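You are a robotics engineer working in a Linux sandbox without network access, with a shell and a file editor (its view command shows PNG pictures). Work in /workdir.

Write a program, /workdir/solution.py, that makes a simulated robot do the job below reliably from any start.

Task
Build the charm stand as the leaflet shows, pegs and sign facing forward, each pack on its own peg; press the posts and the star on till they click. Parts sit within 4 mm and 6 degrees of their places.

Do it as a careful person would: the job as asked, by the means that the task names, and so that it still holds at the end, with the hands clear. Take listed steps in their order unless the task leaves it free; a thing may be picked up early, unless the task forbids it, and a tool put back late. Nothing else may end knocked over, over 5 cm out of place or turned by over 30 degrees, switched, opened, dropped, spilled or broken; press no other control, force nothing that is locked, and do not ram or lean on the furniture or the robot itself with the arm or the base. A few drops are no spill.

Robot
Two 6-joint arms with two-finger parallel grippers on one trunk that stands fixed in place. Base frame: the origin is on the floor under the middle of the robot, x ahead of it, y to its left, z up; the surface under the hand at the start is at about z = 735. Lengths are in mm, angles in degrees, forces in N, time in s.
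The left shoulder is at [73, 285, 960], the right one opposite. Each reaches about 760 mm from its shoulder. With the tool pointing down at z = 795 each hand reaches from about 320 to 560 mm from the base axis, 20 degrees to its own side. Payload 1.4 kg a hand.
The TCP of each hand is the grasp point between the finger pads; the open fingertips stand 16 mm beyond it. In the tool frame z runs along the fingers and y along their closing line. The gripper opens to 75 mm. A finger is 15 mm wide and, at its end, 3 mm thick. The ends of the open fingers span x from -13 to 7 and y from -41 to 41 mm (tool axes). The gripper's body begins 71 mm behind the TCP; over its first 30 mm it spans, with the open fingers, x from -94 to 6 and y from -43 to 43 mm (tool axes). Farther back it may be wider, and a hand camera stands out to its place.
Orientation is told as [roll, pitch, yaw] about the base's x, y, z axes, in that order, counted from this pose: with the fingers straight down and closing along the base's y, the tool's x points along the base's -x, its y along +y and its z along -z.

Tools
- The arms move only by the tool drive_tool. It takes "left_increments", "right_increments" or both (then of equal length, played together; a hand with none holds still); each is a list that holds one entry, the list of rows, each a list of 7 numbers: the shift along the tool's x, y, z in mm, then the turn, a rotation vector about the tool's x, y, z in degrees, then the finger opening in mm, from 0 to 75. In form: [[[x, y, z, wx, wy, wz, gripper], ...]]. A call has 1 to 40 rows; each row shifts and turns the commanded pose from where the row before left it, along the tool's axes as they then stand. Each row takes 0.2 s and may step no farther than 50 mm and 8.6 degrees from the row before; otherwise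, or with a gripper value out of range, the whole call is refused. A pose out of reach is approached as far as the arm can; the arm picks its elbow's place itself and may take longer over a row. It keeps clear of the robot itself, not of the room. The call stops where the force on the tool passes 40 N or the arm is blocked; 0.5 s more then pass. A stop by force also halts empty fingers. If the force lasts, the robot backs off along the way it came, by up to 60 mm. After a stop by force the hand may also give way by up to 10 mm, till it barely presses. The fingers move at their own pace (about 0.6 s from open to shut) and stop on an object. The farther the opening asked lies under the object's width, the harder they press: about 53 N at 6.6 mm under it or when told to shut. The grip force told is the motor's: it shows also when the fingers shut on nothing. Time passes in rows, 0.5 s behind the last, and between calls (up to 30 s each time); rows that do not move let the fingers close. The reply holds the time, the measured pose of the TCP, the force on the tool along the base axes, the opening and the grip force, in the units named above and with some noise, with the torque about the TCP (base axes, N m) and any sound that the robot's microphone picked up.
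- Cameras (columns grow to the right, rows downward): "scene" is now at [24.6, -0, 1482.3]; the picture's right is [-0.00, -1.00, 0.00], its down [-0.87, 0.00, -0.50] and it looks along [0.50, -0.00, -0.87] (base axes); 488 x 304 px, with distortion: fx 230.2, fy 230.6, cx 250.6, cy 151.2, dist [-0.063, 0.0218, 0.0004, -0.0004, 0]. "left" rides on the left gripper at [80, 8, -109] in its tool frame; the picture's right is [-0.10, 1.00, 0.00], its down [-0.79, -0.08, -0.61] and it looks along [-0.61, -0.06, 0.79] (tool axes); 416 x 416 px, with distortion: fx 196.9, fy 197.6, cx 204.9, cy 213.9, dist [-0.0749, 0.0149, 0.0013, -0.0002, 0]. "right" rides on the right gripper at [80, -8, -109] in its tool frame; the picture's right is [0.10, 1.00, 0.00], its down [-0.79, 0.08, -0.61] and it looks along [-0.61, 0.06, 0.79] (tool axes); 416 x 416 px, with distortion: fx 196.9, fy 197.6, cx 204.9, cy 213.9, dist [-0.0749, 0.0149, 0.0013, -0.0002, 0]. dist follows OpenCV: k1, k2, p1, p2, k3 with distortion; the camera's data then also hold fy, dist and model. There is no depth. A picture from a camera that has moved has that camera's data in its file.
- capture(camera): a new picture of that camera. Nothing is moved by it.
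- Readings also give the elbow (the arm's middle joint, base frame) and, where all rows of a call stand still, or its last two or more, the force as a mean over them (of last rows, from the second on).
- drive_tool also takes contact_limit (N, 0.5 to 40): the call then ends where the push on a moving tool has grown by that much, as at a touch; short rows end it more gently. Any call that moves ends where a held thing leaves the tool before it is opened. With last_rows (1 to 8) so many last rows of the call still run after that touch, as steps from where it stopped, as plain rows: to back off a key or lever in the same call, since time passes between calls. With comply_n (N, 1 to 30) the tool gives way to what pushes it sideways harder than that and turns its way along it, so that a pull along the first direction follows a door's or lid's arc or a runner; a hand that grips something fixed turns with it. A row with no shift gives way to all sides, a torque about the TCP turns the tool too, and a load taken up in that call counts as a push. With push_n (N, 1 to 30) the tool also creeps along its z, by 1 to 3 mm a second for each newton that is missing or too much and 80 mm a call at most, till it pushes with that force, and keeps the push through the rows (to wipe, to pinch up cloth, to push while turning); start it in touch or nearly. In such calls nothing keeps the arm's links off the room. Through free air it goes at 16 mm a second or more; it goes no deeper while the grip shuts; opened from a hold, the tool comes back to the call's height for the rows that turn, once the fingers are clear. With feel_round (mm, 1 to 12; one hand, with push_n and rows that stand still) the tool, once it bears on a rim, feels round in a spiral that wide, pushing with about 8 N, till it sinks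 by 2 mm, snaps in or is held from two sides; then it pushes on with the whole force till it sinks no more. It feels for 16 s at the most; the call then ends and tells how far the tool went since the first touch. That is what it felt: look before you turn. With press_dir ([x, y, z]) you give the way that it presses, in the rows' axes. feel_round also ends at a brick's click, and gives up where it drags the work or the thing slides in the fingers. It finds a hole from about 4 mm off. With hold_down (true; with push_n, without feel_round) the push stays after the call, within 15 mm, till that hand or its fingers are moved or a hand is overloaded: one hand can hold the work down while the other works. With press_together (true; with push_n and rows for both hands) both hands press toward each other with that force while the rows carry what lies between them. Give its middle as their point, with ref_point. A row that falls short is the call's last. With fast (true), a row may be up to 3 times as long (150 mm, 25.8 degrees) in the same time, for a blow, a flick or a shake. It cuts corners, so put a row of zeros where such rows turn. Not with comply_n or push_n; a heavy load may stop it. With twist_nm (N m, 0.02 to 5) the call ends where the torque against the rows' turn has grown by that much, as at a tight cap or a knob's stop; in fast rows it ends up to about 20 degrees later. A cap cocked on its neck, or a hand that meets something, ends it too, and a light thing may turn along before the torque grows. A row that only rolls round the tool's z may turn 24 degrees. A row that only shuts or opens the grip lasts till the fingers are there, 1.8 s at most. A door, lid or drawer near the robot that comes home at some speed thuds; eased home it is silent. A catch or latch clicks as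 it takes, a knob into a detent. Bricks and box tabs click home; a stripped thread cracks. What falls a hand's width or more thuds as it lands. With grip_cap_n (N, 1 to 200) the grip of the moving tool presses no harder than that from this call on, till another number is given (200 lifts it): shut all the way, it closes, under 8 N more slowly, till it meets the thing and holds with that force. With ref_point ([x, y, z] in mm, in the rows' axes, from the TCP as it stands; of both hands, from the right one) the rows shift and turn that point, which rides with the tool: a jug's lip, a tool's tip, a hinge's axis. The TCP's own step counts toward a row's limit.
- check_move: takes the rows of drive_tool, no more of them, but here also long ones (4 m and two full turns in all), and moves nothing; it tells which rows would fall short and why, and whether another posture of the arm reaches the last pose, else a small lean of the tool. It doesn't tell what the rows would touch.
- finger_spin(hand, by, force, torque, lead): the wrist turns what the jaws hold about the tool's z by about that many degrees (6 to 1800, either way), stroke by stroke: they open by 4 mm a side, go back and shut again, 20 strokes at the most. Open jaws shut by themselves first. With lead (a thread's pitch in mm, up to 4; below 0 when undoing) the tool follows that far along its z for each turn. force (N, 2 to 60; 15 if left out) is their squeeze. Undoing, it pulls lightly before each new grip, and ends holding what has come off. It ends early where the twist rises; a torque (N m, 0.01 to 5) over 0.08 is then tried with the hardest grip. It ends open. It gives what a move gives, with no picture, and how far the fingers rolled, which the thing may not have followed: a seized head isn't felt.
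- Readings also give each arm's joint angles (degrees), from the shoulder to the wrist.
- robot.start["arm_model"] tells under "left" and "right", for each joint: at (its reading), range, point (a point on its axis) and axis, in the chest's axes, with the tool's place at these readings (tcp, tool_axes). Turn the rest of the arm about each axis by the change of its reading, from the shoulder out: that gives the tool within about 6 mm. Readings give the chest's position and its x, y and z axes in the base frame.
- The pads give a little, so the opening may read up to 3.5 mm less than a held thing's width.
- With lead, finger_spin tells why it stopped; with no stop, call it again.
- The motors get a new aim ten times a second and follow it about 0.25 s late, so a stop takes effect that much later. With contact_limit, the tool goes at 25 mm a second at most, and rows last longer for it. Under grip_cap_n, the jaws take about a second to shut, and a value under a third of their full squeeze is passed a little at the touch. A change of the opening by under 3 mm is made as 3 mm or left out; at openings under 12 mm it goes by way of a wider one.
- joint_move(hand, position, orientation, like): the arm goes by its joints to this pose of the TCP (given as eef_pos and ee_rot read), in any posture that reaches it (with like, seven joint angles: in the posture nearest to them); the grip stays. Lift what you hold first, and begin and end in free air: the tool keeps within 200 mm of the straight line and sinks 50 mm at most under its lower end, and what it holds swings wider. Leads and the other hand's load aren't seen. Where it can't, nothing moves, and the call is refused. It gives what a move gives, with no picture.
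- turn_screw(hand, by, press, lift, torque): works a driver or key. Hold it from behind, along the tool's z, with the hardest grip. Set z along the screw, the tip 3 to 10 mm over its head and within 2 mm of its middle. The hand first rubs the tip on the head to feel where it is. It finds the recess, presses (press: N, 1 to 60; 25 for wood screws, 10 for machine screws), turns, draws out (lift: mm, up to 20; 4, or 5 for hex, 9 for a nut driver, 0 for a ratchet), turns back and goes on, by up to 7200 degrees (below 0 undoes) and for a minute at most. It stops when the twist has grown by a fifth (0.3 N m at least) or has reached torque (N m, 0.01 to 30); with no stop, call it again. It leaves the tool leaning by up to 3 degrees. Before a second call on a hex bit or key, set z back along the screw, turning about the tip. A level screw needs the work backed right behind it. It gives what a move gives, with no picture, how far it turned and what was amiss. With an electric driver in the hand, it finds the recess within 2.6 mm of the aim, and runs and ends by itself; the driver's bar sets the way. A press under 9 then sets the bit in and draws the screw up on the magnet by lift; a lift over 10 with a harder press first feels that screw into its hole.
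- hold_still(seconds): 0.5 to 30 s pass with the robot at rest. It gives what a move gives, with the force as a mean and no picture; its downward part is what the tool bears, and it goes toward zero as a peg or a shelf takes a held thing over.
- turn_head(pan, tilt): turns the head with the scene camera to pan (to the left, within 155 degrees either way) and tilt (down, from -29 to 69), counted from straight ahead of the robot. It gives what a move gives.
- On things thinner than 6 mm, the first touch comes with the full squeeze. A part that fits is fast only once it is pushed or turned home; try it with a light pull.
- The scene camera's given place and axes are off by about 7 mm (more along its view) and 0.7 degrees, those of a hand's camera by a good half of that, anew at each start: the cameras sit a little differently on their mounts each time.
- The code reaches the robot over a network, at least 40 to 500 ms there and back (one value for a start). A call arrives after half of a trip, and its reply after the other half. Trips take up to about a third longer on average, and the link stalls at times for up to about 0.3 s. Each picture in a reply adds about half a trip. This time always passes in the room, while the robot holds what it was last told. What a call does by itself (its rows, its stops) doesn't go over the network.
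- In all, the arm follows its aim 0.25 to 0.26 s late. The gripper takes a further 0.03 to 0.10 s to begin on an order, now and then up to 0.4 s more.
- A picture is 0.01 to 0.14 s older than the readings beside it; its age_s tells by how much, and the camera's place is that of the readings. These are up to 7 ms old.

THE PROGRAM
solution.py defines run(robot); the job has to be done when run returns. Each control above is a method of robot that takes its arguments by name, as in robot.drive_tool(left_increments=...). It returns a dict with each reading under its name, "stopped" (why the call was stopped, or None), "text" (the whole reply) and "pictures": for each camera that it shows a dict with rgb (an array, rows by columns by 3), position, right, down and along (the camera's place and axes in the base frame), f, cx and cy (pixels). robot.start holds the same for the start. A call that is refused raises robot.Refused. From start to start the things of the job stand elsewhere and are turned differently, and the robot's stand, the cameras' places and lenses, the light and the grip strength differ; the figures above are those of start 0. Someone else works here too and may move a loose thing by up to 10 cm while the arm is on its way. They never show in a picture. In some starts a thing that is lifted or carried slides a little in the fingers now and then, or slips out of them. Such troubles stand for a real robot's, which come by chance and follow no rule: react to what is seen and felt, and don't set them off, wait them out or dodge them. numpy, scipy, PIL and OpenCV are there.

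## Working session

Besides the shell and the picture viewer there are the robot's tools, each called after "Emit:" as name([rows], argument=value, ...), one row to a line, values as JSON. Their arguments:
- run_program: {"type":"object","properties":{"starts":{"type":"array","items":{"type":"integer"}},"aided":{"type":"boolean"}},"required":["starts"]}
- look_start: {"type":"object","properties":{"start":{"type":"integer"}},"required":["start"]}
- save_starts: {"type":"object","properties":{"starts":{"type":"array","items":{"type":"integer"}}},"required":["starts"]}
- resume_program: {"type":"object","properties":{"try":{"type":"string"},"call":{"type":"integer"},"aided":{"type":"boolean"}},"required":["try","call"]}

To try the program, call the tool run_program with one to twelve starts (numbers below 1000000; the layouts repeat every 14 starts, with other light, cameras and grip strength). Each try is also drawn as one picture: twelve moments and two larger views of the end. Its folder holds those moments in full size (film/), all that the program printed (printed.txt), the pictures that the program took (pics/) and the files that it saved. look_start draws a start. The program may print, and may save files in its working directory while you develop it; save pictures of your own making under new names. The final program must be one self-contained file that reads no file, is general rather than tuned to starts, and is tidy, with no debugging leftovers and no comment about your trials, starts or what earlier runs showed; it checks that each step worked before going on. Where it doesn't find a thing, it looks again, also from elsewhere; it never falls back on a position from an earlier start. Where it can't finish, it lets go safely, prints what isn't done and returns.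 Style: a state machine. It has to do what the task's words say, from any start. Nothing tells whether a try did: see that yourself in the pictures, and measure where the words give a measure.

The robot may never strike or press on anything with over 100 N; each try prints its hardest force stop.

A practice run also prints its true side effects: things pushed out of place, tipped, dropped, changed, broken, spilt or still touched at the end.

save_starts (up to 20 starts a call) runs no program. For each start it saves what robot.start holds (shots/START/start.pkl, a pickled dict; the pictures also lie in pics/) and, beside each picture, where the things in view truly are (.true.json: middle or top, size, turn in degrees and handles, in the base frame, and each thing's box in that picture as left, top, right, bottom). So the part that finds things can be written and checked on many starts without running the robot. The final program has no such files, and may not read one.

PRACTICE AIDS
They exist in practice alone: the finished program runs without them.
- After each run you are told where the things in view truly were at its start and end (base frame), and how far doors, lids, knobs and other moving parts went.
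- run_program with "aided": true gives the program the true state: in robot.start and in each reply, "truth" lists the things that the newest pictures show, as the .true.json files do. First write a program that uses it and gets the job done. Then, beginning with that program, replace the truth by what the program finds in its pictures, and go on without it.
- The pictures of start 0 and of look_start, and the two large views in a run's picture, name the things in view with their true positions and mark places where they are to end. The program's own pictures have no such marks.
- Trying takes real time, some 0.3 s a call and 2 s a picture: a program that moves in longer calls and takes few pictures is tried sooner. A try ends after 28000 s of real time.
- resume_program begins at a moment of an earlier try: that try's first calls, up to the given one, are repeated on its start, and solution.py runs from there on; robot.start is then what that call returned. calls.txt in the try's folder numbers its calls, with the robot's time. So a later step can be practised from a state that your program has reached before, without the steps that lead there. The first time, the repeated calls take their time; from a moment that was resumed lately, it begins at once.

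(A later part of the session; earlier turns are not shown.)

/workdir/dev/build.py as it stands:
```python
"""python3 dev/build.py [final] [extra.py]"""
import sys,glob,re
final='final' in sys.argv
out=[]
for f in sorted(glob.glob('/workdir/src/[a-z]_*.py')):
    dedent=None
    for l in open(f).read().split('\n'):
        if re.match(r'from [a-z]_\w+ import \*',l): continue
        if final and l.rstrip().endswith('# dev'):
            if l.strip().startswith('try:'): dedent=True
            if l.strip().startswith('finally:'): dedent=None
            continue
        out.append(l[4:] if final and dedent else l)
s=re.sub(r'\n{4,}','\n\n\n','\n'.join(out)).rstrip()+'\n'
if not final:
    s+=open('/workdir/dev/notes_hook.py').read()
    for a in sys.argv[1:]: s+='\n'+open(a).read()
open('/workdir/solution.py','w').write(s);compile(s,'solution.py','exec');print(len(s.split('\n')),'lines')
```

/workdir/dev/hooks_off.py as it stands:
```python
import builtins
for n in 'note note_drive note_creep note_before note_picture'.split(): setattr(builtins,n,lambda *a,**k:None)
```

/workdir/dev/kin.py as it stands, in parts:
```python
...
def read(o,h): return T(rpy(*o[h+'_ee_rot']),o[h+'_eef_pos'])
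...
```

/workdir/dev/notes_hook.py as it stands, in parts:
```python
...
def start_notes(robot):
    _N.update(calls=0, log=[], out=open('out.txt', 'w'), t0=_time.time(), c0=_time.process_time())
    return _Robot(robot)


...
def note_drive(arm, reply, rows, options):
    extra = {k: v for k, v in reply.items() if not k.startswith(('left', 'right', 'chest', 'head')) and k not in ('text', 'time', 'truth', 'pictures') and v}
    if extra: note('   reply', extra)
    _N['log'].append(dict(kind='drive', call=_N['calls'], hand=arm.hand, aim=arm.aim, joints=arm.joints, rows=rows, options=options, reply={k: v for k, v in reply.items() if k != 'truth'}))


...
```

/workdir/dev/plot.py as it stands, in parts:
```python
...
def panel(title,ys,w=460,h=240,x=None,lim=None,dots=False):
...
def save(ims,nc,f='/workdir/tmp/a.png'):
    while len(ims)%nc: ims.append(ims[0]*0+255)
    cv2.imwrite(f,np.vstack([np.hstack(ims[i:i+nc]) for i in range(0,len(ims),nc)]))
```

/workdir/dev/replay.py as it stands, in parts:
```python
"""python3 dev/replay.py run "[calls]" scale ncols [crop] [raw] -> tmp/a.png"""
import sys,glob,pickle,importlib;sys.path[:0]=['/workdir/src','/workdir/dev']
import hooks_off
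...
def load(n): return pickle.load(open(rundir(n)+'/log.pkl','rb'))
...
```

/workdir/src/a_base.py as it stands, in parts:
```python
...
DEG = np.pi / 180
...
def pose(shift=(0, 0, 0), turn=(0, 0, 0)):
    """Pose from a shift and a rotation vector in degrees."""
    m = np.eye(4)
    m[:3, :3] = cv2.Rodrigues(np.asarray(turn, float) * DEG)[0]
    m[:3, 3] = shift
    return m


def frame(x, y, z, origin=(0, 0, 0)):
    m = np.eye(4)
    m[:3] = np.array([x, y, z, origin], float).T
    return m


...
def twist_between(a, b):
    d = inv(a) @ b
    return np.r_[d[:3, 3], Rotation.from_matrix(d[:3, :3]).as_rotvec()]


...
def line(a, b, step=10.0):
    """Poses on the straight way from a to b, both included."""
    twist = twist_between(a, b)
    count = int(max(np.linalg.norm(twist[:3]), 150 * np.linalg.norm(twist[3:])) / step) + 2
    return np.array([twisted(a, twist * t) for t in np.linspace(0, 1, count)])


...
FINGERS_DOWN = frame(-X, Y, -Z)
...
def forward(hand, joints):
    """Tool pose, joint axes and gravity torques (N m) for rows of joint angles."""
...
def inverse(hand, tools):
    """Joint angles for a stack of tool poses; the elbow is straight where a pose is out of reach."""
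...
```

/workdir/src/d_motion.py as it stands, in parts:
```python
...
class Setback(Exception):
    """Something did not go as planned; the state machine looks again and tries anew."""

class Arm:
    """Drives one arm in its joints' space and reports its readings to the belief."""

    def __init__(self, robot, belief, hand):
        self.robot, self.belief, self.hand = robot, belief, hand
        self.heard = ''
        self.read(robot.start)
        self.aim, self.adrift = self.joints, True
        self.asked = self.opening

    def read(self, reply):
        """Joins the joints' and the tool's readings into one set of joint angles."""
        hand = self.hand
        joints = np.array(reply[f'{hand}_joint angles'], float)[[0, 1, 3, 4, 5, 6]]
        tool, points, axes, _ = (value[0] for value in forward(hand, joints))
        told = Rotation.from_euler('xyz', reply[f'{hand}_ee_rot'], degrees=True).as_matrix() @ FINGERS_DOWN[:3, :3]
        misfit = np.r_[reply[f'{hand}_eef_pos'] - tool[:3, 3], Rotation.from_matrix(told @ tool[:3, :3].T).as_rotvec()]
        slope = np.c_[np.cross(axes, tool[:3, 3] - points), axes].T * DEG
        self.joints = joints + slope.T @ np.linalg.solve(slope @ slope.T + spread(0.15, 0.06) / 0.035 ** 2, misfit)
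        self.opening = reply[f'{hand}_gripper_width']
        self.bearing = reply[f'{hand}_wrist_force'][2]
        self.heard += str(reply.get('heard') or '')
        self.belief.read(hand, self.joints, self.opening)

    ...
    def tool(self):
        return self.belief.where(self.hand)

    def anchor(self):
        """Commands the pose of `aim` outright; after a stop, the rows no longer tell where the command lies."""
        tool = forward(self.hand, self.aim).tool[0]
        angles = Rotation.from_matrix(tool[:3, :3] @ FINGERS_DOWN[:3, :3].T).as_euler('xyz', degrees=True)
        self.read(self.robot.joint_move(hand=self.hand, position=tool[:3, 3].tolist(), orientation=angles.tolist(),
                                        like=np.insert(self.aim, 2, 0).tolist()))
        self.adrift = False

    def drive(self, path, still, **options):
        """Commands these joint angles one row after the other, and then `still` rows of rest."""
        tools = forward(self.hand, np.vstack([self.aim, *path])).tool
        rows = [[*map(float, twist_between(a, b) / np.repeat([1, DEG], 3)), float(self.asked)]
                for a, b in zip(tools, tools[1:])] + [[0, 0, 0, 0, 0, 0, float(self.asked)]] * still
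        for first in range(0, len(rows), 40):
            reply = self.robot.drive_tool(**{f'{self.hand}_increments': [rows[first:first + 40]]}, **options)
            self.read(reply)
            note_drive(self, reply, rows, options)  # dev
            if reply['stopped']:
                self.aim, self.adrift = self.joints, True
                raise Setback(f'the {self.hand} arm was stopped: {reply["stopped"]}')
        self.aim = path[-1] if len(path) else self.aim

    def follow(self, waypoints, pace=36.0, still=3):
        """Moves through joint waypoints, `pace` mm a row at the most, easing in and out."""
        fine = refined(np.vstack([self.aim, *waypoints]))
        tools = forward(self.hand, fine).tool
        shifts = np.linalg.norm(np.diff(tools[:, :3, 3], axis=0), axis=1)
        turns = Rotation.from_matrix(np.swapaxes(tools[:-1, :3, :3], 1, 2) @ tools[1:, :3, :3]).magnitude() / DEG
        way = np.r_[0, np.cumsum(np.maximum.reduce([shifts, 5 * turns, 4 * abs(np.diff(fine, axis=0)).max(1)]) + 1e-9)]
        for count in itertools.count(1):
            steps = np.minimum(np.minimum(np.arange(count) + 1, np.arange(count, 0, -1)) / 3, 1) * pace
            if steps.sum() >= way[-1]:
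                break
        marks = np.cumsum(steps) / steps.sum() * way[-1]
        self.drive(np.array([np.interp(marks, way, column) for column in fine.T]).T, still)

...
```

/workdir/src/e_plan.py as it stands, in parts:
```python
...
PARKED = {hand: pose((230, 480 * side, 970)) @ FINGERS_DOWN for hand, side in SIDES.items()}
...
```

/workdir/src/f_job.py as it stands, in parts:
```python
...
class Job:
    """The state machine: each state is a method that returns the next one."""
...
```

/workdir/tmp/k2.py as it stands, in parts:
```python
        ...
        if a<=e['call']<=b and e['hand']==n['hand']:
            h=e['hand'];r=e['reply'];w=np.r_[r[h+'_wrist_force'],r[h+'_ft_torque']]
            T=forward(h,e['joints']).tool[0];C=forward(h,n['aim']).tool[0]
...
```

```bash
cd /workdir && cat > tmp/x3.py <<'E'
def run(robot):
    import os
    out=[];rng=np.random.default_rng(1)
    k=int(os.getcwd().rstrip('/').split('start')[-1]) if 'start' in os.getcwd() else int(float(robot.start['pictures']['scene']['f'])*100)
    h='right'
    def jm(h,T):
        r=Rotation.from_matrix(T[:3,:3]@FINGERS_DOWN[:3,:3].T).as_euler('xyz',degrees=True)
        return robot.joint_move(hand=h,position=[float(v) for v in T[:3,3].round(1)],orientation=[float(v) for v in r.round(1)])
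    cur=[None]
    def rows(tag,rs,still=2):
        for r in rs: cur[0]=cur[0]@pose(r[:3],r[3:])
        r=robot.drive_tool(**{h+'_increments':[[[*map(float,r),0.] for r in rs]+[[0,0,0,0,0,0,0.]]*still]})
        out.append((tag,h,cur[0],{k:v for k,v in r.items() if k.startswith(h) or k in('time','stopped')}));return r
    def go(tag,Ts,still=2):
        rs=[];c=cur[0]
        for T in Ts:
            r=twist_between(c,T)/np.repeat([1,DEG],3);r=np.r_[r[:3].round(0),r[3:].round(1)];rs.append(r);c=c@pose(r[:3],r[3:])
        return rows(tag,rs,still)
    jm('left',PARKED['left'])
    T0=pose((300,-300,950))@FINGERS_DOWN
    if k%2==0:
      for ax,s,n in ((1,.06,3),(1,.14,3),(1,.26,3),(1,.74,2),(5,.004,6),(5,.044,2)):
        jm(h,T0);cur[0]=T0;e=np.eye(6)[ax]
        def cyc(t): rows(t,[np.array([0,5,0,0,0,3.]),np.zeros(6),np.array([0,-2,0,0,0,-1.]),np.array([0,-2,0,0,0,-1.]),np.array([0,-1,0,0,0,-1.])])
        cyc(('r0',ax,s));cyc(('r0',ax,s))
        for i in range(n): rows(('r',ax,s),[e*s]*40,0)
        go(('r',ax,s),line(cur[0],T0,20)[1:])
        cyc(('r1',ax,s));cyc(('r1',ax,s))
    things=[(np.array(t['centre']),np.linalg.norm(t['size'][:2])/2) for t in robot.start['truth']]
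    best=max(itertools.product(range(330,560,10),range(-520,-150,10)),key=lambda p:min(np.linalg.norm(c[:2]-p)-r for c,r in things))
    for pitch,yaw in ((25,0),(35,60)) if k%2==0 else ((20,0),(40,-20),(30,70),(5,0)):
        T=pose((*best,790),yaw*Z)@pose(turn=-pitch*Y)@FINGERS_DOWN
        jm(h,pose(100*Z)@T);cur[0]=pose(100*Z)@T
        r=go(('free',pitch,yaw),line(cur[0],T,20)[1:],5);f0=r[h+'_wrist_force'][2]
        for i in range(25):
            r=go(('down',pitch,yaw),[pose(-3*Z)@cur[0]],4)
            if r[h+'_wrist_force'][2]>f0+10: break
        q0=inverse(h,cur[0])[0]
        for j,a in ((3,1.2),(4,1.2),(0,.25),(1,.2),(2,.5)):
            for m in (1,2,3,1.5,0,-1,-2,-3,-1.5,0):
                r=go(('j',pitch,yaw,j,m),[forward(h,q0+np.eye(6)[j]*a*m).tool[0]],5)
                if r['stopped']: break
            if r['stopped']: break
        go(('up',pitch,yaw),line(cur[0],pose(60*Z)@cur[0],15)[1:])
    _pickle.dump(out,open('x.pkl','wb'))
E
python3 dev/build.py tmp/x3.py
```

```text
2113 lines
```

Emit:
run_program(starts=[0,1], aided=true)

```text
start 0: the program ran to its end; ended at 504 s after 197 calls; force stops 0; side effects: none; picture: runs/015_start0/film.png
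truly, at the start (base frame, mm): peg rail middle [325.0, 214.0, 742.0], turned -68.0 degrees; red bear pack middle [459.0, -271.0, 768.0], turned -91.0 degrees; yellow bear pack middle [305.0, -247.0, 768.0], turned -98.0 degrees; blue bear pack middle [512.0, -401.0, 768.0], turned -89.0 degrees; peg rail middle [497.0, 219.0, 742.0], turned -83.0 degrees; pink heart pack middle [346.0, -306.0, 768.0], turned -122.0 degrees; purple heart pack middle [409.0, -320.0, 768.0], turned -82.0 degrees; green heart pack middle [283.0, -402.0, 768.0], turned -86.0 degrees; header sign middle [626.0, 154.0, 757.0], turned -98.0 degrees; square post middle [616.0, -239.0, 782.0], turned -112.0 degrees; square post middle [550.0, -289.0, 782.0], turned -54.0 degrees; square post middle [683.0, -296.0, 782.0], turned -125.0 degrees; square post middle [593.0, -505.0, 782.0], turned -97.0 degrees; star topper middle [552.0, -218.0, 754.0], turned -63.0 degrees; stand foot middle [433.0, -100.0, 751.0], turned -90.0 degrees
truly, at the end (base frame, mm): peg rail middle [325.0, 214.0, 742.0], turned -68.0 degrees; red bear pack middle [459.0, -271.0, 768.0], turned -91.0 degrees; yellow bear pack middle [305.0, -247.0, 768.0], turned -98.0 degrees; blue bear pack middle [512.0, -401.0, 768.0], turned -89.0 degrees; peg rail middle [497.0, 219.0, 742.0], turned -83.0 degrees; pink heart pack middle [346.0, -306.0, 768.0], turned -122.0 degrees; purple heart pack middle [409.0, -320.0, 768.0], turned -82.0 degrees; green heart pack middle [283.0, -402.0, 768.0], turned -86.0 degrees; header sign middle [626.0, 154.0, 757.0], turned -98.0 degrees; square post middle [616.0, -239.0, 782.0], turned -112.0 degrees; square post middle [550.0, -289.0, 782.0], turned -54.0 degrees; square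 post middle [683.0, -296.0, 782.0], turned -125.0 degrees; square post middle [593.0, -505.0, 782.0], turned -97.0 degrees; star topper middle [552.0, -218.0, 754.0], turned -63.0 degrees; stand foot middle [433.0, -100.0, 751.0], turned -90.0 degrees

start 1: the program crashed; ended at 242 s after 134 calls; force stops 0; side effects: none; picture: runs/015_start1/film.png
truly, at the start (base frame, mm): peg rail middle [298.0, 200.0, 742.0], turned -69.0 degrees; red bear pack middle [477.0, -322.0, 768.0], turned -108.0 degrees; yellow bear pack middle [279.0, -225.0, 768.0], turned -86.0 degrees; blue bear pack middle [564.0, -437.0, 768.0], turned -73.0 degrees; peg rail middle [518.0, 190.0, 742.0], turned -90.0 degrees; pink heart pack middle [302.0, -309.0, 768.0], turned -85.0 degrees; purple heart pack middle [418.0, -377.0, 768.0], turned -85.0 degrees; green heart pack middle [385.0, -507.0, 768.0], turned -103.0 degrees; header sign middle [585.0, 72.0, 757.0], turned -88.0 degrees; square post middle [579.0, -284.0, 782.0], turned -107.0 degrees; square post middle [514.0, -253.0, 782.0], turned -82.0 degrees; square post middle [611.0, -435.0, 782.0], turned -105.0 degrees; square post middle [598.0, -385.0, 782.0], turned -72.0 degrees; star topper middle [589.0, -233.0, 754.0], turned -76.0 degrees; stand foot middle [433.0, -100.0, 751.0], turned -90.0 degrees
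truly, at the end (base frame, mm): peg rail middle [298.0, 200.0, 742.0], turned -69.0 degrees; red bear pack middle [477.0, -322.0, 768.0], turned -108.0 degrees; yellow bear pack middle [279.0, -225.0, 768.0], turned -86.0 degrees; blue bear pack middle [564.0, -437.0, 768.0], turned -73.0 degrees; peg rail middle [518.0, 190.0, 742.0], turned -90.0 degrees; pink heart pack middle [302.0, -309.0, 768.0], turned -85.0 degrees; purple heart pack middle [418.0, -377.0, 768.0], turned -85.0 degrees; green heart pack middle [385.0, -507.0, 768.0], turned -103.0 degrees; header sign middle [585.0, 72.0, 757.0], turned -88.0 degrees; square post middle [579.0, -284.0, 782.0], turned -107.0 degrees; square post middle [514.0, -253.0, 782.0], turned -82.0 degrees; square post middle [611.0, -435.0, 782.0], turned -105.0 degrees; square post middle [598.0, -385.0, 782.0], turned -72.0 degrees; star topper middle [589.0, -233.0, 754.0], turned -76.0 degrees; stand foot middle [433.0, -100.0, 751.0], turned -90.0 degrees
Traceback (most recent call last):
  File "solution.py", line 2100, in run
    jm(h,pose(100*Z)@T);cur[0]=pose(100*Z)@T
    ~~^^^^^^^^^^^^^^^^^
  File "solution.py", line 2075, in jm
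    return robot.joint_move(hand=h,position=[float(v) for v in T[:3,3].round(1)],orientation=[float(v) for v in r.round(1)])
           ~~~~~~~~~~~~~~~~^^^^^^^^^^^^^^^^^^^^^^^^^^^^^^^^^^^^^^^^^^^^^^^^^^^^^^^^^^^^^^^^^^^^^^^^^^^^^^^^^^^^^^^^^^^^^^^^^
Refused: it found no way there; nothing moved
```

```bash
cd /workdir && cat > tmp/k3.py <<'E'
import sys;sys.path.insert(0,'/workdir/dev')
from replay import *
import kin
np.set_printoptions(precision=2,suppress=True,linewidth=200,floatmode='fixed')
def jac(h,q):
    tool,points,axes,w=(v[0] for v in forward(h,q))
    return np.c_[np.cross(axes,tool[:3,3]-points)/1000,axes]
out=pickle.load(open(sys.argv[1]+'/x.pkl','rb'));p0=None
for tag,h,T,r in out:
    M=kin.read(r,h)
    if tag[0] in('r0','r1'): print(tag,twist_between(T,M)/np.repeat([1,DEG],3))
    if tag[0] in('free','down','j'):
        q=inverse(h,M)[0];w=np.r_[r[h+'_wrist_force'],r[h+'_ft_torque']]
        if tag[0]=='down' and w[2]<3: p0=M;continue
        if p0 is None:p0=M
        print(tag[0][0],*tag[3:],'e',inverse(h,T)[0]-q,'t',jac(h,q)@w,'F',w[:3].round(1),'p',(M[:3,3]-p0[:3,3]).round(1))
E
python3 tmp/k3.py runs/015_start0 | sed 's/0\./\./g'
```

```text
('r0', 1, .06) [ 1.61 -.50 -.20  .20  .30  .40]
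('r0', 1, .06) [ 1.72  .39 -.10  .20  .20  .60]
('r1', 1, .06) [-.08  5.49  .10  .20  .10  .60]
('r1', 1, .06) [-.17  4.68  .20  .20  .10  .50]
('r0', 1, .14) [-.19  1.40 -.10  .20  .10  .40]
('r0', 1, .14) [-.38  .99 -.10  .20  .10  .40]
('r1', 1, .14) [-.48 -4.61 -.10  .30  .10  .40]
('r1', 1, .14) [-.27 -4.12  .20  .20  .10  .50]
('r0', 1, .26) [.31 .80 .20 .20 .10 .60]
('r0', 1, .26) [-.18  .49  .20  .20  .20  .60]
('r1', 1, .26) [1.52 5.29 .50 .20 .10 .40]
('r1', 1, .26) [-.17  4.78 -.50  .20 -.10  .50]
('r0', 1, .74) [ .31  .40 -.30  .20 -.10  .50]
('r0', 1, .74) [.42 .89 .00 .20 .00 .40]
('r1', 1, .74) [ .12 -1.41 -.10  .30  .00  .50]
('r1', 1, .74) [ .03 -2.62  .00  .30  .00  .60]
('r0', 5, .004) [.11 .30 .00 .20 .00 .60]
('r0', 5, .004) [.02 .59 .30 .20 .10 .40]
('r1', 5, .004) [-.28  .79  .20  .20  .10 -.66]
('r1', 5, .004) [-.27  .78  .30  .20  .10 -.66]
('r0', 5, .044) [-.19  .70  .40  .20  .10  .60]
('r0', 5, .044) [-.38  .49  .40  .20  .10  .60]
('r1', 5, .044) [-.28 -.11  .50  .20  .20  .18]
('r1', 5, .044) [-.17  .68  .40  .20  .10  .28]
f e [-.07  .15  .19 -.57 -.57 -.27] t [-.21 -.69 -.83 -.35  .08 -.01] F [ .90 -1.10  1.30] p [.00 .00 .00]
d e [-.14  .31  .19 -.86 -.38  .23] t [-.53 -1.59 -.32  .21  .13  .00] F [-2.40  .00  5.20] p [ .70  .70 -2.50]
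d e [-.03  .62  .30 -1.38 -.24  .17] t [-.67 -3.75 -.07  .97  .10  .04] F [-6.90  2.30 13.50] p [ .80  .50 -3.50]
j 3 1 e [-.06  .62  .22 -.06 -.26  .06] t [-1.18 -4.12 -.77  .57  .29 -.03] F [-6.20  .40 13.50] p [ .80  .90 -3.50]
j 3 2 e [ .01  .49  .51  .65 -.10  .12] t [ .01 -3.68 -.77  .45 -.16  .08] F [-3.80  2.40 11.90] p [ .50  1.20 -3.40]
j 3 3 e [ .02  .58  .60  1.47 -.13  .10] t [-.39 -4.77 -1.73  .07 -.05 -.04] F [-3.50  .90 14.00] p [ .40  1.60 -3.50]
j 3 1.5 e [.05 .72 .20 .29 .01 .07] t [-.51 -4.98 -1.35  .38 -.03  .02] F [-5.00  1.60 15.50] p [ .40  .90 -3.60]
j 3 0 e [ .05  .63  .39 -1.60 -.03  .10] t [-.72 -4.85 -.97  .66  .09  .04] F [-6.10  1.70 15.90] p [ .60  .70 -3.70]
j 3 -1 e [ .06  .69 -.03 -1.97 -.05 -.11] t [-.50 -5.03 -1.14  .59 -.03  .06] F [-5.60  2.00 16.30] p [ .60  .30 -3.60]
j 3 -2 e [ .03  .76 -.02 -3.16 -.21 -.25] t [-.66 -4.44 -.15  1.09  .02  .09] F [-7.70  2.90 15.90] p [ .70 -.20 -3.50]
j 3 -3 e [ .18  .72  .03 -4.51 -.04 -.19] t [-.77 -4.30  .59  1.59  .07  .14] F [-9.70  3.90 16.80] p [ 1.00 -.70 -3.50]
j 3 -1.5 e [ .15  .55  .32 -2.84  .03 -.24] t [-.22 -4.46 -.34  .97 -.15  .12] F [-6.60  3.50 15.60] p [ .90 -.10 -3.40]
j 3 0 e [ .03  .65  .18 -1.06 -.02 -.37] t [-1.01 -3.76 -.18  .88  .19  .05] F [-7.00  1.50 13.30] p [ 1.00  .70 -3.40]
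j 4 1 e [ .13  .67  .32 -1.43  1.04 -.33] t [ .38 -4.89 -.72  .81 -.43  .15] F [-5.40  4.40 16.40] p [ .20 -.10 -3.60]
j 4 2 e [-.07  .67  .12 -1.19  1.55 -.51] t [-.11 -5.06 -.90  .74 -.25  .07] F [-5.90  3.20 16.70] p [ .00 -.20 -3.60]
j 4 3 e [-.05  .84 -.05 -1.18  2.64 -.50] t [ .52 -5.40 -1.69  .28 -.52  .10] F [-3.30  3.40 16.50] p [-.60 -.40 -3.60]
j 4 1.5 e [-.10  .66  .18 -1.09  .93 -.57] t [-.20 -4.39 -.61  .75 -.11  .10] F [-5.70  3.00 14.80] p [-.10  .00 -3.60]
j 4 0 e [ .07  .78  .06 -1.07 -.22 -.51] t [-.64 -4.00 -1.10  .34  .07  .03] F [-4.20  .80 12.60] p [ .30  .30 -3.30]
j 4 -1 e [ .12  .69 -.01 -.82 -1.09 -.49] t [-.93 -4.78 -1.50  .24  .16  .05] F [-4.70  .40 14.60] p [ .70  .80 -3.40]
j 4 -2 e [ .27  .80 -.02 -.94 -1.81 -.25] t [-1.19 -3.97 -.61  .64  .30  .06] F [-6.30  .70 13.30] p [ 1.10  1.00 -3.10]
j 4 -3 e [ .22  .72  .03 -.90 -2.95 -.21] t [-1.76 -3.18 -.15  .75  .58 -.03] F [-7.20 -.50 11.30] p [ 1.50  1.30 -2.90]
j 4 -1.5 e [ .30  .64  .15 -1.00 -1.18 -.12] t [-1.18 -4.51 -1.81 -.06  .29 -.02] F [-3.80 -.90 13.00] p [ 1.00  1.00 -3.00]
j 4 0 e [ .24  .72  .08 -1.07  .41 -.17] t [-.88 -4.37 -.72  .66  .11  .04] F [-6.30  1.40 14.50] p [ .70  .60 -3.70]
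j 0 1 e [ .17  .64  .23 -1.16 -.31 -.16] t [-1.16 -5.33 -1.40  .47  .23 -.02] F [-6.30  .50 16.80] p [ 1.10  1.00 -3.50]
j 0 2 e [ .14  .62  .29 -1.25 -.80 -.20] t [-1.33 -5.04 -1.89  .05  .34 -.09] F [-4.70 -1.00 14.80] p [ 1.30  1.00 -3.20]
j 0 3 e [ .35  .66  .38 -1.46 -1.05 -.10] t [-1.17 -3.94 -.30  .88  .27  .05] F [-7.10  1.10 13.80] p [ 1.40  1.10 -3.30]
j 0 1.5 e [ .18  .73  .08 -1.14 -.63 -.15] t [-.69 -3.95 -1.26  .22  .12  .03] F [-3.70  .40 12.10] p [ .90  .50 -3.10]
j 0 0 e [-.05  .85  .09 -1.24 -.30 -.15] t [-.28 -4.19 -1.19  .33 -.10  .04] F [-3.80  1.50 13.10] p [ .60  .60 -3.10]
j 0 -1 e [-.06  .71  .16 -1.11 -.02 -.16] t [-.20 -4.32 -1.39  .21 -.13  .07] F [-3.30  1.50 13.20] p [ .20  .10 -3.10]
j 0 -2 e [-.12  .67  .13 -1.19  .23 -.16] t [-.21 -3.92 -.29  .86 -.12  .07] F [-5.90  3.00 13.70] p [ .20 -.50 -3.50]
j 0 -3 e [ .03  .57  .16 -1.11  .58 -.08] t [ .15 -3.15 -.43  .56 -.22  .13] F [-3.60  2.80 1.70] p [-1.00 -1.70 -3.40]
j 0 -1.5 e [ .08  .61  .25 -1.24  .59 -.26] t [-.11 -3.39 -.54  .56 -.19  .10] F [-4.10  2.20 11.40] p [ .40  .00 -3.40]
j 0 0 e [ .31  .70  .17 -1.24  .57 -.17] t [-.95 -4.28 -.52  .79  .14  .04] F [-6.80  1.50 14.60] p [ .60  .60 -3.60]
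j 1 1 e [ .40  .85  .15 -1.16  .63 -.13] t [-.94 -6.30 -2.26  .09  .05 -.04] F [-5.20  .40 18.60] p [ .50  .70 -3.90]
j 1 2 e [ .31  1.12 -.12 -.85  .53 -.19] t [-1.21 -6.96 -1.75  .65  .07  .06] F [-8.00  1.50 22.10] p [ .50  .90 -4.20]
j 1 3 e [ .29  1.29 -.15 -.84  .49 -.25] t [-1.26 -7.55 -1.35  1.06  .08  .07] F [-1.20   2.70  24.90] p [ .40  .70 -4.50]
j 1 1.5 e [ .26  .84  .23 -1.08  .41 -.20] t [-.62 -5.92 -.70  1.09 -.12  .13] F [-8.50  3.50 2.20] p [ .50  .60 -4.10]
j 1 0 e [ .28  .70  .13 -1.14  .48 -.21] t [-.72 -4.27 -.02  1.14 -.01  .12] F [-7.90  2.90 15.50] p [ .70  .50 -3.70]
j 1 -1 e [ .32  .47  .33 -1.36  .47 -.22] t [-.62 -3.21 -.12  .77  .03  .11] F [-5.70  1.90 11.40] p [ .80  .40 -3.30]
j 1 -2 e [ .17  .46 -.08 -1.01  .21 -.16] t [-.90 -4.02 -1.43  .10  .12 -.01] F [-3.70 -.30 12.00] p [ 1.00  .60 -3.00]
j 1 -3 e [ .16  .24  .08 -1.14  .14 -.03] t [-.78 -2.53 -.38  .42  .19  .03] F [-4.10  .40  8.50] p [ 1.20  .50 -2.70]
j 1 -1.5 e [ .07  .50 -.10 -.83  .09 -.20] t [-.59 -3.86 -1.26  .16  .05  .01] F [-3.50  .50 11.70] p [ .90  .50 -3.10]
j 1 0 e [ .07  .77  .01 -.99 -.06 -.25] t [-1.06 -3.98 -.29  .85  .18  .03] F [-7.20  1.40 13.90] p [ .70  .50 -3.70]
j 2 1 e [ .13  .83 -.01 -.29  .12 -.18] t [-.69 -6.21 -2.47 -.07 -.02  .01] F [-4.00  .50 18.00] p [ .50  .80 -4.00]
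j 2 2 e [ .18  .71  .59 -.31  .37 -.23] t [-.61 -6.04 -1.46  .56 -.07  .10] F [-6.50  2.40 19.20] p [ .20  .90 -4.20]
j 2 3 e [ .18  .97  .62  .31  .27 -.16] t [-.87 -7.37 -2.98 -.17 -.04  .04] F [-4.70  .50 21.30] p [ .00  1.40 -4.40]
j 2 1.5 e [ .13  .86  .07  .03  .21 -.27] t [-.78 -5.14 -1.13  .53  .03  .04] F [-6.30  1.70 16.50] p [ .50  .90 -4.10]
j 2 0 e [ .17  .49  .51 -1.54  .28 -.26] t [-.39 -4.15  .02  1.14 -.12  .13] F [-7.40  3.50 15.10] p [ .70  .50 -3.30]
j 2 -1 e [ .04  .57  .12 -1.84 -.10 -.24] t [-.83 -4.30 -.44  .87  .10 -.00] F [-7.00  1.80 14.80] p [ 1.10  .50 -2.90]
j 2 -2 e [ .05  .58 -.16 -2.12 -.20 -.20] t [-.02 -3.70 -.78  .51 -.18  .12] F [-3.70  2.30 12.10] p [ 1.00  .00 -2.90]
j 2 -3 e [-.02  .29 -.23 -.16 -.21 -.21] t [-.20 -.23 -.22 -.07  .11 -.04] F [ .00 -.60  .50] p [ 9.70 -5.30 -.80]
j 2 -1.5 e [ .01  .22  .18 -.17 -.16 -.16] t [-.54 -.86 -.43 -.07  .18 -.02] F [-.90 -.90  2.30] p [ 7.90 -4.00 -2.80]
j 2 0 e [-.07  .39 -.06  1.46 -.14 -.32] t [-.61 -2.77 -1.72 -.51  .14 -.06] F [-.50 -1.40  6.70] p [ 7.50 -3.60 -3.60]
f e [ .05 -.10  .76 -.76 -.53 -.23] t [-.30 -.16  .10  .20  .12  .07] F [-1.00 -.20  .80] p [-4.80 -1.50 47.90]
d e [ .06  .36  .09 -.85  .02 -.46] t [-.14 -1.34 -.24  .43 -.11  .06] F [-1.40  .50  4.30] p [-.40  .40 -1.80]
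d e [ .03  .55  .11 -1.23  .61 -.38] t [-.43 -2.91 -.78  .70 -.24  .08] F [-2.50  .30  8.80] p [ .20  1.70 -2.50]
d e [ .20  .60  .44 -1.92  1.17 -.47] t [-.81 -3.76 -.88  1.01 -.18  .12] F [-4.10  .20 11.60] p [ .10  1.70 -3.00]
j 3 1 e [ .25  .72  .21 -.57  1.43 -.25] t [-1.23 -4.99 -2.82 -.08 -.35 -.04] F [-.60 -3.20 12.20] p [-.10  2.10 -2.70]
j 3 2 e [ .16  .49  .63  .04  1.52 -.33] t [-.68 -4.69 -2.60 -.05 -.53 -.04] F [ .10 -2.00 11.50] p [-.20  3.00 -2.50]
j 3 3 e [ .24  .67  .20  1.42  1.56 -.27] t [-1.19 -4.86 -2.80 -.19 -.33 -.12] F [-.60 -3.20 11.60] p [-.50  3.70 -2.10]
j 3 1.5 e [ .17  .60  .46 -.35  1.31 -.20] t [-.63 -4.05 -1.37  .70 -.38  .03] F [-2.80 -.10 11.60] p [ .20  2.60 -2.60]
j 3 0 e [ .28  .55  .55 -2.15  1.43 -.13] t [-1.02 -4.36 -1.36  .89 -.26  .10] F [-3.80 -.60 12.80] p [ .20  1.90 -3.00]
j 3 -1 e [ .23  .48  .53 -3.20  1.39 -.15] t [-1.14 -5.10 -1.99  .70 -.34  .04] F [-3.20 -1.40 14.20] p [ .40  1.60 -3.00]
j 3 -2 e [ .28  .51  .51 -4.27  1.36 -.37] t [-.47 -3.95 -.51  1.43 -.40  .16] F [-4.90  1.70 13.00] p [ .70  1.10 -3.00]
j 3 -3 e [ .21  .54  .52 -5.22  1.27 -.62] t [-1.43 -4.67 -1.27  1.12 -.16  .15] F [-5.20 -.90 14.10] p [ .90  1.20 -3.20]
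j 3 -1.5 e [ .19  .52  .56 -3.51  1.24 -.68] t [-.97 -3.33 -.42  1.22 -.16  .20] F [-5.00  .50 11.00] p [ .90  1.40 -2.90]
j 3 0 e [ .16  .59  .48 -1.84  1.40 -.72] t [-.71 -2.94 -.40  1.03 -.20  .14] F [-4.20  .70  9.60] p [ .60  1.70 -2.70]
j 4 1 e [ .17  .68  .20 -1.56  2.34 -.52] t [-.79 -4.76 -1.96  .53 -.49  .02] F [-2.20 -.90 13.00] p [-.10  1.60 -3.10]
j 4 2 e [ .15  .63  .30 -1.71  3.25 -.40] t [-1.00 -4.52 -2.25  .17 -.38 -.01] F [-1.30 -2.10 11.60] p [-.60  1.50 -3.10]
j 4 3 e [ .14  .94  .03 -1.62  4.32 -.33] t [-.39 -5.47 -2.55  .39 -.77  .01] F [-.70 -.70 14.50] p [-1.10  1.40 -3.20]
j 4 1.5 e [ .09  .93  .03 -1.68  2.54 -.41] t [-.50 -5.27 -2.51  .32 -.67  .01] F [-.70 -1.00 13.80] p [-.60  1.50 -3.00]
j 4 0 e [ .12  .61  .48 -1.90  1.08 -.41] t [-.92 -3.86 -1.44  .59 -.24  .09] F [-2.60 -1.00 1.90] p [ .60  2.10 -2.60]
j 4 -1 e [ .18  .68  .37 -1.77  .16 -.48] t [-.93 -3.88 -1.55  .52 -.21  .05] F [-2.40 -1.30 1.80] p [ .90  2.10 -2.60]
j 4 -2 e [ .26  .69  .27 -1.66 -.66 -.51] t [-1.69 -4.35 -1.91  .40 -.01  .07] F [-3.20 -2.90 11.70] p [ 1.20  2.20 -2.80]
j 4 -3 e [ .35  .68  .13 -1.45 -1.68 -.39] t [-2.42 -4.96 -2.25  .39  .29  .05] F [-4.40 -4.40 13.20] p [ 1.60  2.50 -2.90]
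j 4 -1.5 e [ .32  .46  .44 -1.61  .06 -.45] t [-1.89 -4.12 -1.20  .88  .10  .12] F [-5.50 -2.00 12.20] p [ 1.20  2.30 -3.00]
j 4 0 e [ .28  .51  .46 -1.83  1.48 -.32] t [-1.02 -4.68 -1.56  .84 -.36  .11] F [-3.60 -.60 13.50] p [ .70  2.10 -3.20]
j 0 1 e [ .43  .76  .08 -1.43  1.43 -.40] t [-2.26 -5.75 -2.61  .45 -.05  .05] F [-4.10 -4.00 15.30] p [ .70  2.40 -3.20]
j 0 2 e [ .39  .77  .25 -1.60  1.02 -.47] t [-1.91 -5.82 -2.24  .78 -.10  .06] F [-4.80 -2.60 16.20] p [ 1.00  2.70 -3.20]
j 0 3 e [ .44  .78  .25 -1.74  .48 -.40] t [-2.54 -5.76 -2.07  .90  .17  .10] F [-6.30 -3.50 16.30] p [ 1.30  3.10 -3.30]
j 0 1.5 e [ .19  .87  .00 -1.28  .64 -.39] t [-1.70 -5.50 -2.71  .23 -.14 -.01] F [-2.60 -3.40 14.20] p [ .80  2.60 -3.00]
j 0 0 e [ .08  .86  .14 -1.54  .82 -.35] t [-.64 -3.96 -1.19  .83 -.32  .07] F [-3.20  .10 11.70] p [ .40  1.80 -2.70]
j 0 -1 e [ .12  .77  .15 -1.67  1.50 -.32] t [-.56 -4.45 -2.08  .33 -.48  .03] F [-.90 -1.10 11.80] p [ .00  1.50 -2.80]
j 0 -2 e [-.04  .61  .30 -1.82  1.57 -.15] t [-.29 -3.83 -.82  1.10 -.53  .15] F [-3.40  1.40 12.00] p [ .00  1.40 -3.00]
j 0 -3 e [-.01  .57  .33 -1.93  2.06 -.33] t [-.14 -3.88 -1.51  .52 -.57  .02] F [-1.20  .30 1.80] p [-.60  .60 -2.90]
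j 0 -1.5 e [ .19  .62  .15 -1.63  2.20 -.41] t [-1.38 -4.60 -2.27  .21 -.22  .00] F [-2.00 -2.80 11.90] p [ .10  1.50 -2.80]
j 0 0 e [ .18  .74  .18 -1.62  1.30 -.25] t [-1.83 -4.84 -1.51  .96 -.04  .10] F [-5.50 -1.90 14.20] p [ .70  2.40 -2.80]
j 1 1 e [ .17  .95  .11 -1.52  1.36 -.30] t [-1.42 -5.39 -1.99  .76 -.26  .05] F [-4.20 -1.50 15.10] p [ .40  2.40 -3.00]
j 1 2 e [ .13  1.32 -.25 -1.29  1.31 -.45] t [-1.12 -5.52 -1.72  1.10 -.39  .15] F [-4.50 -.30 16.20] p [ .20  2.40 -3.20]
j 1 3 e [ .31  1.05  .37 -1.82  1.58 -.25] t [-1.65 -6.08 -2.16  .99 -.25  .07] F [-5.00 -1.80 17.30] p [ .30  2.20 -3.40]
j 1 1.5 e [ .37  .64  .78 -2.35  1.57 -.16] t [-1.18 -6.27 -2.24  1.02 -.52  .06] F [-4.20 -.90 17.80] p [ .40  2.10 -3.20]
j 1 0 e [ .33  .52  .52 -1.96  1.57 -.24] t [-1.42 -4.88 -2.33  .27 -.21  .01] F [-2.30 -2.70 12.70] p [ .70  2.00 -2.80]
j 1 -1 e [ .18  .62  .17 -1.69  1.36 -.33] t [-1.40 -4.67 -2.27  .23 -.17 -.01] F [-2.20 -2.80 12.10] p [ .80  2.10 -2.70]
j 1 -2 e [ .08  .40  .14 -1.54  1.14 -.45] t [-.92 -2.45 -.31  .86 -.05  .14] F [-4.10  .10  8.00] p [ 1.00  1.80 -2.40]
j 1 -3 e [ .02  .19  .41 -1.79  1.09 -.49] t [-.28 -1.95 -.16  .78 -.17  .08] F [-2.80  .90  6.60] p [ .80  1.60 -2.10]
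j 1 -1.5 e [ .26  .43  .25 -1.63  1.35 -.33] t [-.97 -3.94 -2.08  .06 -.20 -.04] F [-1.00 -2.30  9.90] p [ .60  1.80 -2.40]
j 1 0 e [ .26  .92 -.19 -1.18  1.36 -.41] t [-1.18 -5.26 -2.52  .27 -.34 -.04] F [-2.00 -2.30 13.70] p [ .40  2.10 -2.90]
j 2 1 e [ .20  .84  .24 -1.17  1.54 -.36] t [-1.02 -4.28 -1.08  1.08 -.30  .14] F [-4.50 -.10 13.10] p [ .30  2.30 -3.30]
j 2 2 e [ .30  1.07  .20 -.46  1.73 -.26] t [-1.82 -6.64 -3.19  .32 -.38 -.03] F [-3.00 -3.50 17.30] p [ .10  2.70 -3.70]
j 2 3 e [ .31  1.06  .66 -.54  1.71 -.25] t [-1.80 -7.29 -3.29  .52 -.48  .00] F [-3.60 -3.00 19.40] p [ .00  3.20 -4.00]
j 2 1.5 e [ .28  .80  .50 -1.13  1.70 -.34] t [-1.46 -5.07 -1.79  .80 -.26  .08] F [-4.30 -1.50 14.40] p [ .20  2.40 -3.50]
j 2 0 e [ .32  .63  .32 -1.78  1.48 -.22] t [-.88 -3.66 -.79  1.03 -.27  .10] F [-4.40  .20 11.40] p [ .50  2.00 -3.00]
j 2 -1 e [ .20  .59  .02 -1.92  1.27 -.36] t [-.74 -2.73 -.16  1.13 -.17  .15] F [-4.70  .90  9.30] p [ .50  1.70 -2.70]
j 2 -2 e [ .06  .48 -.13 -2.36  1.12 -.54] t [-.93 -2.71 -1.13  .31 -.07  .03] F [-2.00 -1.50  7.40] p [ 1.10  1.50 -2.20]
j 2 -3 e [ .16  .23  .07 -3.07  .97 -.38] t [-.01 -1.12  .67  1.14 -.17  .17] F [-3.60  2.30  5.30] p [ 1.30  .90 -1.70]
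j 2 -1.5 e [ .10  .49  .10 -2.24  1.10 -.51] t [-1.23 -3.80 -1.63  .40 -.08  .06] F [-2.50 -2.00 1.30] p [ 1.00  1.30 -2.40]
j 2 0 e [ .41  .61  .38 -1.81  1.69 -.31] t [-1.53 -5.38 -2.60  .29 -.29 -.00] F [-2.40 -3.00 14.00] p [ .70  1.70 -2.80]
```

```bash
cd /workdir && python3 - <<'E'
import re
s=open('src/d_motion.py').read()
old=s[s.index("    def drive(self, path"):s.index("    def follow(self")]
new='''    def drive(self, path, still, **options):
        """Commands these joint angles one row after the other, and then `still` rows of rest."""
        rows = []
        for tool in forward(self.hand, path).tool if len(path) else []:
            twist = twist_between(self.command, tool)
            shift, turn = twist[:3].round(1), (twist[3:] / DEG).round(2)  # the robot takes no finer steps
            self.command = self.command @ pose(shift, turn)
            rows.append([*shift.tolist(), *turn.tolist(), self.asked])
        rows += [[0, 0, 0, 0, 0, 0, self.asked]] * still
        for first in range(0, len(rows), 40):
            reply = self.robot.drive_tool(**{f'{self.hand}_increments': [rows[first:first + 40]]}, **options)
            self.read(reply)
            note_drive(self, reply, rows, options)  # dev
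            if reply['stopped']:
                self.set_adrift()
                raise Setback(f'the {self.hand} arm was stopped: {reply["stopped"]}')
        self.aim = path[-1] if len(path) else self.aim

'''
s=s.replace(old,new)
s=s.replace('''        self.aim, self.adrift = self.joints, True
        self.asked = self.opening
''','''        self.asked = self.opening
        self.set_adrift()
''')
old=s[s.index("    def anchor(self"):s.index("    def drive(self")]
new='''    def set_adrift(self):
        """After a stop the rows no longer tell where the command lies; it is near the readings."""
        self.aim, self.command, self.adrift = self.joints, forward(self.hand, self.joints).tool[0], True

    def anchor(self):
        """Commands the pose of `aim` outright."""
        position = self.command[:3, 3].round(1)
        angles = Rotation.from_matrix(self.command[:3, :3] @ FINGERS_DOWN[:3, :3].T).as_euler('xyz', degrees=True).round(1)
        self.read(self.robot.joint_move(hand=self.hand, position=position.tolist(), orientation=angles.tolist(),
                                        like=np.insert(self.aim, 2, 0).tolist()))
        self.command, self.adrift = frame(*tool_axes(angles).T, position), False

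'''
s=s.replace(old,new)
s=s.replace('''        told = Rotation.from_euler('xyz', reply[f'{hand}_ee_rot'], degrees=True).as_matrix() @ FINGERS_DOWN[:3, :3]
''','''        told = tool_axes(reply[f'{hand}_ee_rot'])
''')
s=s.replace('''class Arm:''','''def tool_axes(angles):
    """The tool's axes from its roll, pitch and yaw."""
    return Rotation.from_euler('xyz', angles, degrees=True).as_matrix() @ FINGERS_DOWN[:3, :3]


class Arm:''')
open('src/d_motion.py','w').write(s)
E
cat > tmp/x4.py <<'E'
def run(robot):
    k=int(float(robot.start['pictures']['scene']['f'])*100)
    robot=start_notes(robot);job=Job(robot);out=[]
    for hand, arm in job.arms.items():
        arm.follow(inverse(hand, line(forward(hand, arm.joints).tool[0], PARKED[hand], 40)));arm.anchor()
    cases=[('right',(460,-102,985),22,0),('left',(464,-62,920),37,-90),('right',(510,-50,980),37,90),('right',(464,-138,860),29,90)]
    for h,p,pitch,yaw in cases[k%2*2:k%2*2+2]:
        arm=job.arms[h];T0=pose(p,yaw*Z)@pose(turn=-pitch*Y)@FINGERS_DOWN
        arm.follow(inverse(h,pose(30*Z)@T0));arm.follow(inverse(h,T0),14)
        for j,step,n in ((0,.04,14),(2,.07,16),(1,.07,16)):
            arm.drive([arm.joints],2)
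            for s in (1,-1):
                for i in range(n):
                    arm.drive([arm.aim+np.eye(6)[j]*step*s],2);out.append((h,p,j,inverse(h,arm.command)[0],arm.joints))
        arm.follow(inverse(h,pose(30*Z)@T0));arm.follow(inverse(h,PARKED[h]))
    _pickle.dump(out,open('x.pkl','wb'))
E
python3 dev/build.py tmp/x4.py; python3 - <<'E'
import pickle
for s in range(6):
    d=pickle.load(open(f'/workdir/shots/{s}/start.pkl','rb'));print(s,int(float(d['pictures']['scene']['f'])*100)%2,end='; ')
E
cat dev/plot.py
```

```text
2097 lines
0 0; 1 0; 2 0; 3 0; 4 0; 5 0; import numpy as np,cv2
COL=[(0,0,220),(0,150,0),(220,0,0),(0,140,200),(180,0,180),(150,150,0),(0,0,0)]
def panel(title,ys,w=460,h=240,x=None,lim=None,dots=False):
    im=np.full((h,w,3),255,np.uint8);ys=np.array(ys,float);ys=ys[:,None] if ys.ndim==1 else ys
    lo,hi=lim or (np.nanmin(ys),np.nanmax(ys));hi+=1e-6;x=np.arange(len(ys)) if x is None else np.array(x,float)
    step=10**np.floor(np.log10((hi-lo)/2));step*=2 if (hi-lo)/step>10 else 1
    Y=lambda v:(h-10-(v-lo)/(hi-lo)*(h-30))
    for g in np.arange(np.ceil(lo/step),hi/step)*step:
        cv2.line(im,(35,int(Y(g))),(w,int(Y(g))),(150,)*3 if abs(g)<1e-9 else (225,)*3);cv2.putText(im,'%g'%round(g,4),(0,int(Y(g))+4),0,.4,(0,0,0))
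    for k in range(ys.shape[1]):
        p=np.c_[38+(x-x.min())/(np.ptp(x)+1e-9)*(w-45),Y(ys[:,k])];p=p[np.isfinite(p).all(1)].astype(np.int32)
        if not dots: cv2.polylines(im,[p],False,COL[k],1,cv2.LINE_AA)
        for q in p: cv2.circle(im,tuple(map(int,q)),1+dots,COL[k],-1)
    cv2.putText(im,title,(40,13),0,.5,(0,0,0));return im
def save(ims,nc,f='/workdir/tmp/a.png'):
    while len(ims)%nc: ims.append(ims[0]*0+255)
    cv2.imwrite(f,np.vstack([np.hstack(ims[i:i+nc]) for i in range(0,len(ims),nc)]))
```

```bash
cd /workdir && sed -i "s/k=int(float(robot.start\['pictures'\]\['scene'\]\['f'\])\*100)/k=round(float(robot.start['pictures']['scene']['f'])*10)/" tmp/x4.py && python3 dev/build.py tmp/x4.py; python3 - <<'E'
import pickle
for s in range(6):
    d=pickle.load(open(f'/workdir/shots/{s}/start.pkl','rb'));print(s,round(float(d['pictures']['scene']['f'])*10)%4,end='; ')
E
```

```text
2097 lines
0 2; 1 0; 2 2; 3 3; 4 0; 5 1; 
```

Emit:
run_program(starts=[0,3], aided=true)

```text
start 0: the program ran to its end; ended at 296 s after 202 calls; force stops 0; side effects: none; picture: runs/016_start0/film.png
truly, at the start (base frame, mm): peg rail middle [325.0, 214.0, 742.0], turned -68.0 degrees; red bear pack middle [459.0, -271.0, 768.0], turned -91.0 degrees; yellow bear pack middle [305.0, -247.0, 768.0], turned -98.0 degrees; blue bear pack middle [512.0, -401.0, 768.0], turned -89.0 degrees; peg rail middle [497.0, 219.0, 742.0], turned -83.0 degrees; pink heart pack middle [346.0, -306.0, 768.0], turned -122.0 degrees; purple heart pack middle [409.0, -320.0, 768.0], turned -82.0 degrees; green heart pack middle [283.0, -402.0, 768.0], turned -86.0 degrees; header sign middle [626.0, 154.0, 757.0], turned -98.0 degrees; square post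 middle [616.0, -239.0, 782.0], turned -112.0 degrees; square post middle [550.0, -289.0, 782.0], turned -54.0 degrees; square post middle [683.0, -296.0, 782.0], turned -125.0 degrees; square post middle [593.0, -505.0, 782.0], turned -97.0 degrees; star topper middle [552.0, -218.0, 754.0], turned -63.0 degrees; stand foot middle [433.0, -100.0, 751.0], turned -90.0 degrees
truly, at the end (base frame, mm): peg rail middle [325.0, 214.0, 742.0], turned -68.0 degrees; red bear pack middle [459.0, -271.0, 768.0], turned -91.0 degrees; yellow bear pack middle [305.0, -247.0, 768.0], turned -98.0 degrees; blue bear pack middle [512.0, -401.0, 768.0], turned -89.0 degrees; peg rail middle [497.0, 219.0, 742.0], turned -83.0 degrees; pink heart pack middle [346.0, -306.0, 768.0], turned -122.0 degrees; purple heart pack middle [409.0, -320.0, 768.0], turned -82.0 degrees; green heart pack middle [283.0, -402.0, 768.0], turned -86.0 degrees; header sign middle [626.0, 154.0, 757.0], turned -98.0 degrees; square post middle [616.0, -239.0, 782.0], turned -112.0 degrees; square post middle [550.0, -289.0, 782.0], turned -54.0 degrees; square post middle [683.0, -296.0, 782.0], turned -125.0 degrees; square post middle [593.0, -505.0, 782.0], turned -97.0 degrees; star topper middle [552.0, -218.0, 754.0], turned -63.0 degrees

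start 3: the program ran to its end; ended at 274 s after 202 calls; force stops 0; side effects: none; picture: runs/016_start3/film.png
truly, at the start (base frame, mm): peg rail middle [300.0, 262.0, 742.0], turned -103.0 degrees; red bear pack middle [605.0, -186.0, 768.0], turned -84.0 degrees; yellow bear pack middle [308.0, -211.0, 768.0], turned -82.0 degrees; blue bear pack middle [535.0, -348.0, 768.0], turned -79.0 degrees; peg rail middle [449.0, 282.0, 742.0], turned -98.0 degrees; pink heart pack middle [337.0, -290.0, 768.0], turned -118.0 degrees; purple heart pack middle [445.0, -304.0, 768.0], turned -89.0 degrees; green heart pack middle [396.0, -332.0, 768.0], turned -86.0 degrees; header sign middle [605.0, 211.0, 757.0], turned -84.0 degrees; square post middle [534.0, -197.0, 782.0], turned -93.0 degrees; square post middle [576.0, -275.0, 782.0], turned -101.0 degrees; square post middle [578.0, -330.0, 782.0], turned -108.0 degrees; square post middle [572.0, -404.0, 782.0], turned -92.0 degrees; star topper middle [595.0, -5.0, 754.0], turned -66.0 degrees; stand foot middle [433.0, 0.0, 751.0], turned -90.0 degrees
truly, at the end (base frame, mm): peg rail middle [300.0, 262.0, 742.0], turned -103.0 degrees; red bear pack middle [605.0, -186.0, 768.0], turned -84.0 degrees; yellow bear pack middle [308.0, -211.0, 768.0], turned -82.0 degrees; blue bear pack middle [535.0, -348.0, 768.0], turned -79.0 degrees; peg rail middle [449.0, 282.0, 742.0], turned -98.0 degrees; pink heart pack middle [337.0, -290.0, 768.0], turned -118.0 degrees; purple heart pack middle [445.0, -304.0, 768.0], turned -89.0 degrees; green heart pack middle [396.0, -332.0, 768.0], turned -86.0 degrees; header sign middle [605.0, 211.0, 757.0], turned -84.0 degrees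; square post middle [534.0, -197.0, 782.0], turned -93.0 degrees; square post middle [576.0, -275.0, 782.0], turned -101.0 degrees; square post middle [578.0, -330.0, 782.0], turned -108.0 degrees; square post middle [572.0, -404.0, 782.0], turned -92.0 degrees; star topper middle [595.0, -5.0, 754.0], turned -66.0 degrees; paint middle [268.0, -799.0, 762.0], turned -90.0 degrees
```

```bash
cd /workdir && cat > tmp/k4.py <<'E'
import sys;sys.path.insert(0,'/workdir/dev')
from replay import *
import plot
ims=[]
for d in sorted(glob.glob('runs/%03d_*/x.pkl'%int(sys.argv[1]))):
    out=pickle.load(open(d,'rb'));G={}
    for h,p,j,a,q in out: G.setdefault((h,p,j),[]).append((a,q))
    for (h,p,j),v in G.items():
        a,q=np.array(v).transpose(1,0,2)
        ims.append(plot.panel('%s %s J%d'%(h,p,j+1),np.c_[q-q[0],a[:,j]-q[0,j]],440,260))
plot.save(ims,3)
E
python3 tmp/k4.py 16
```

```text
(no output)
```

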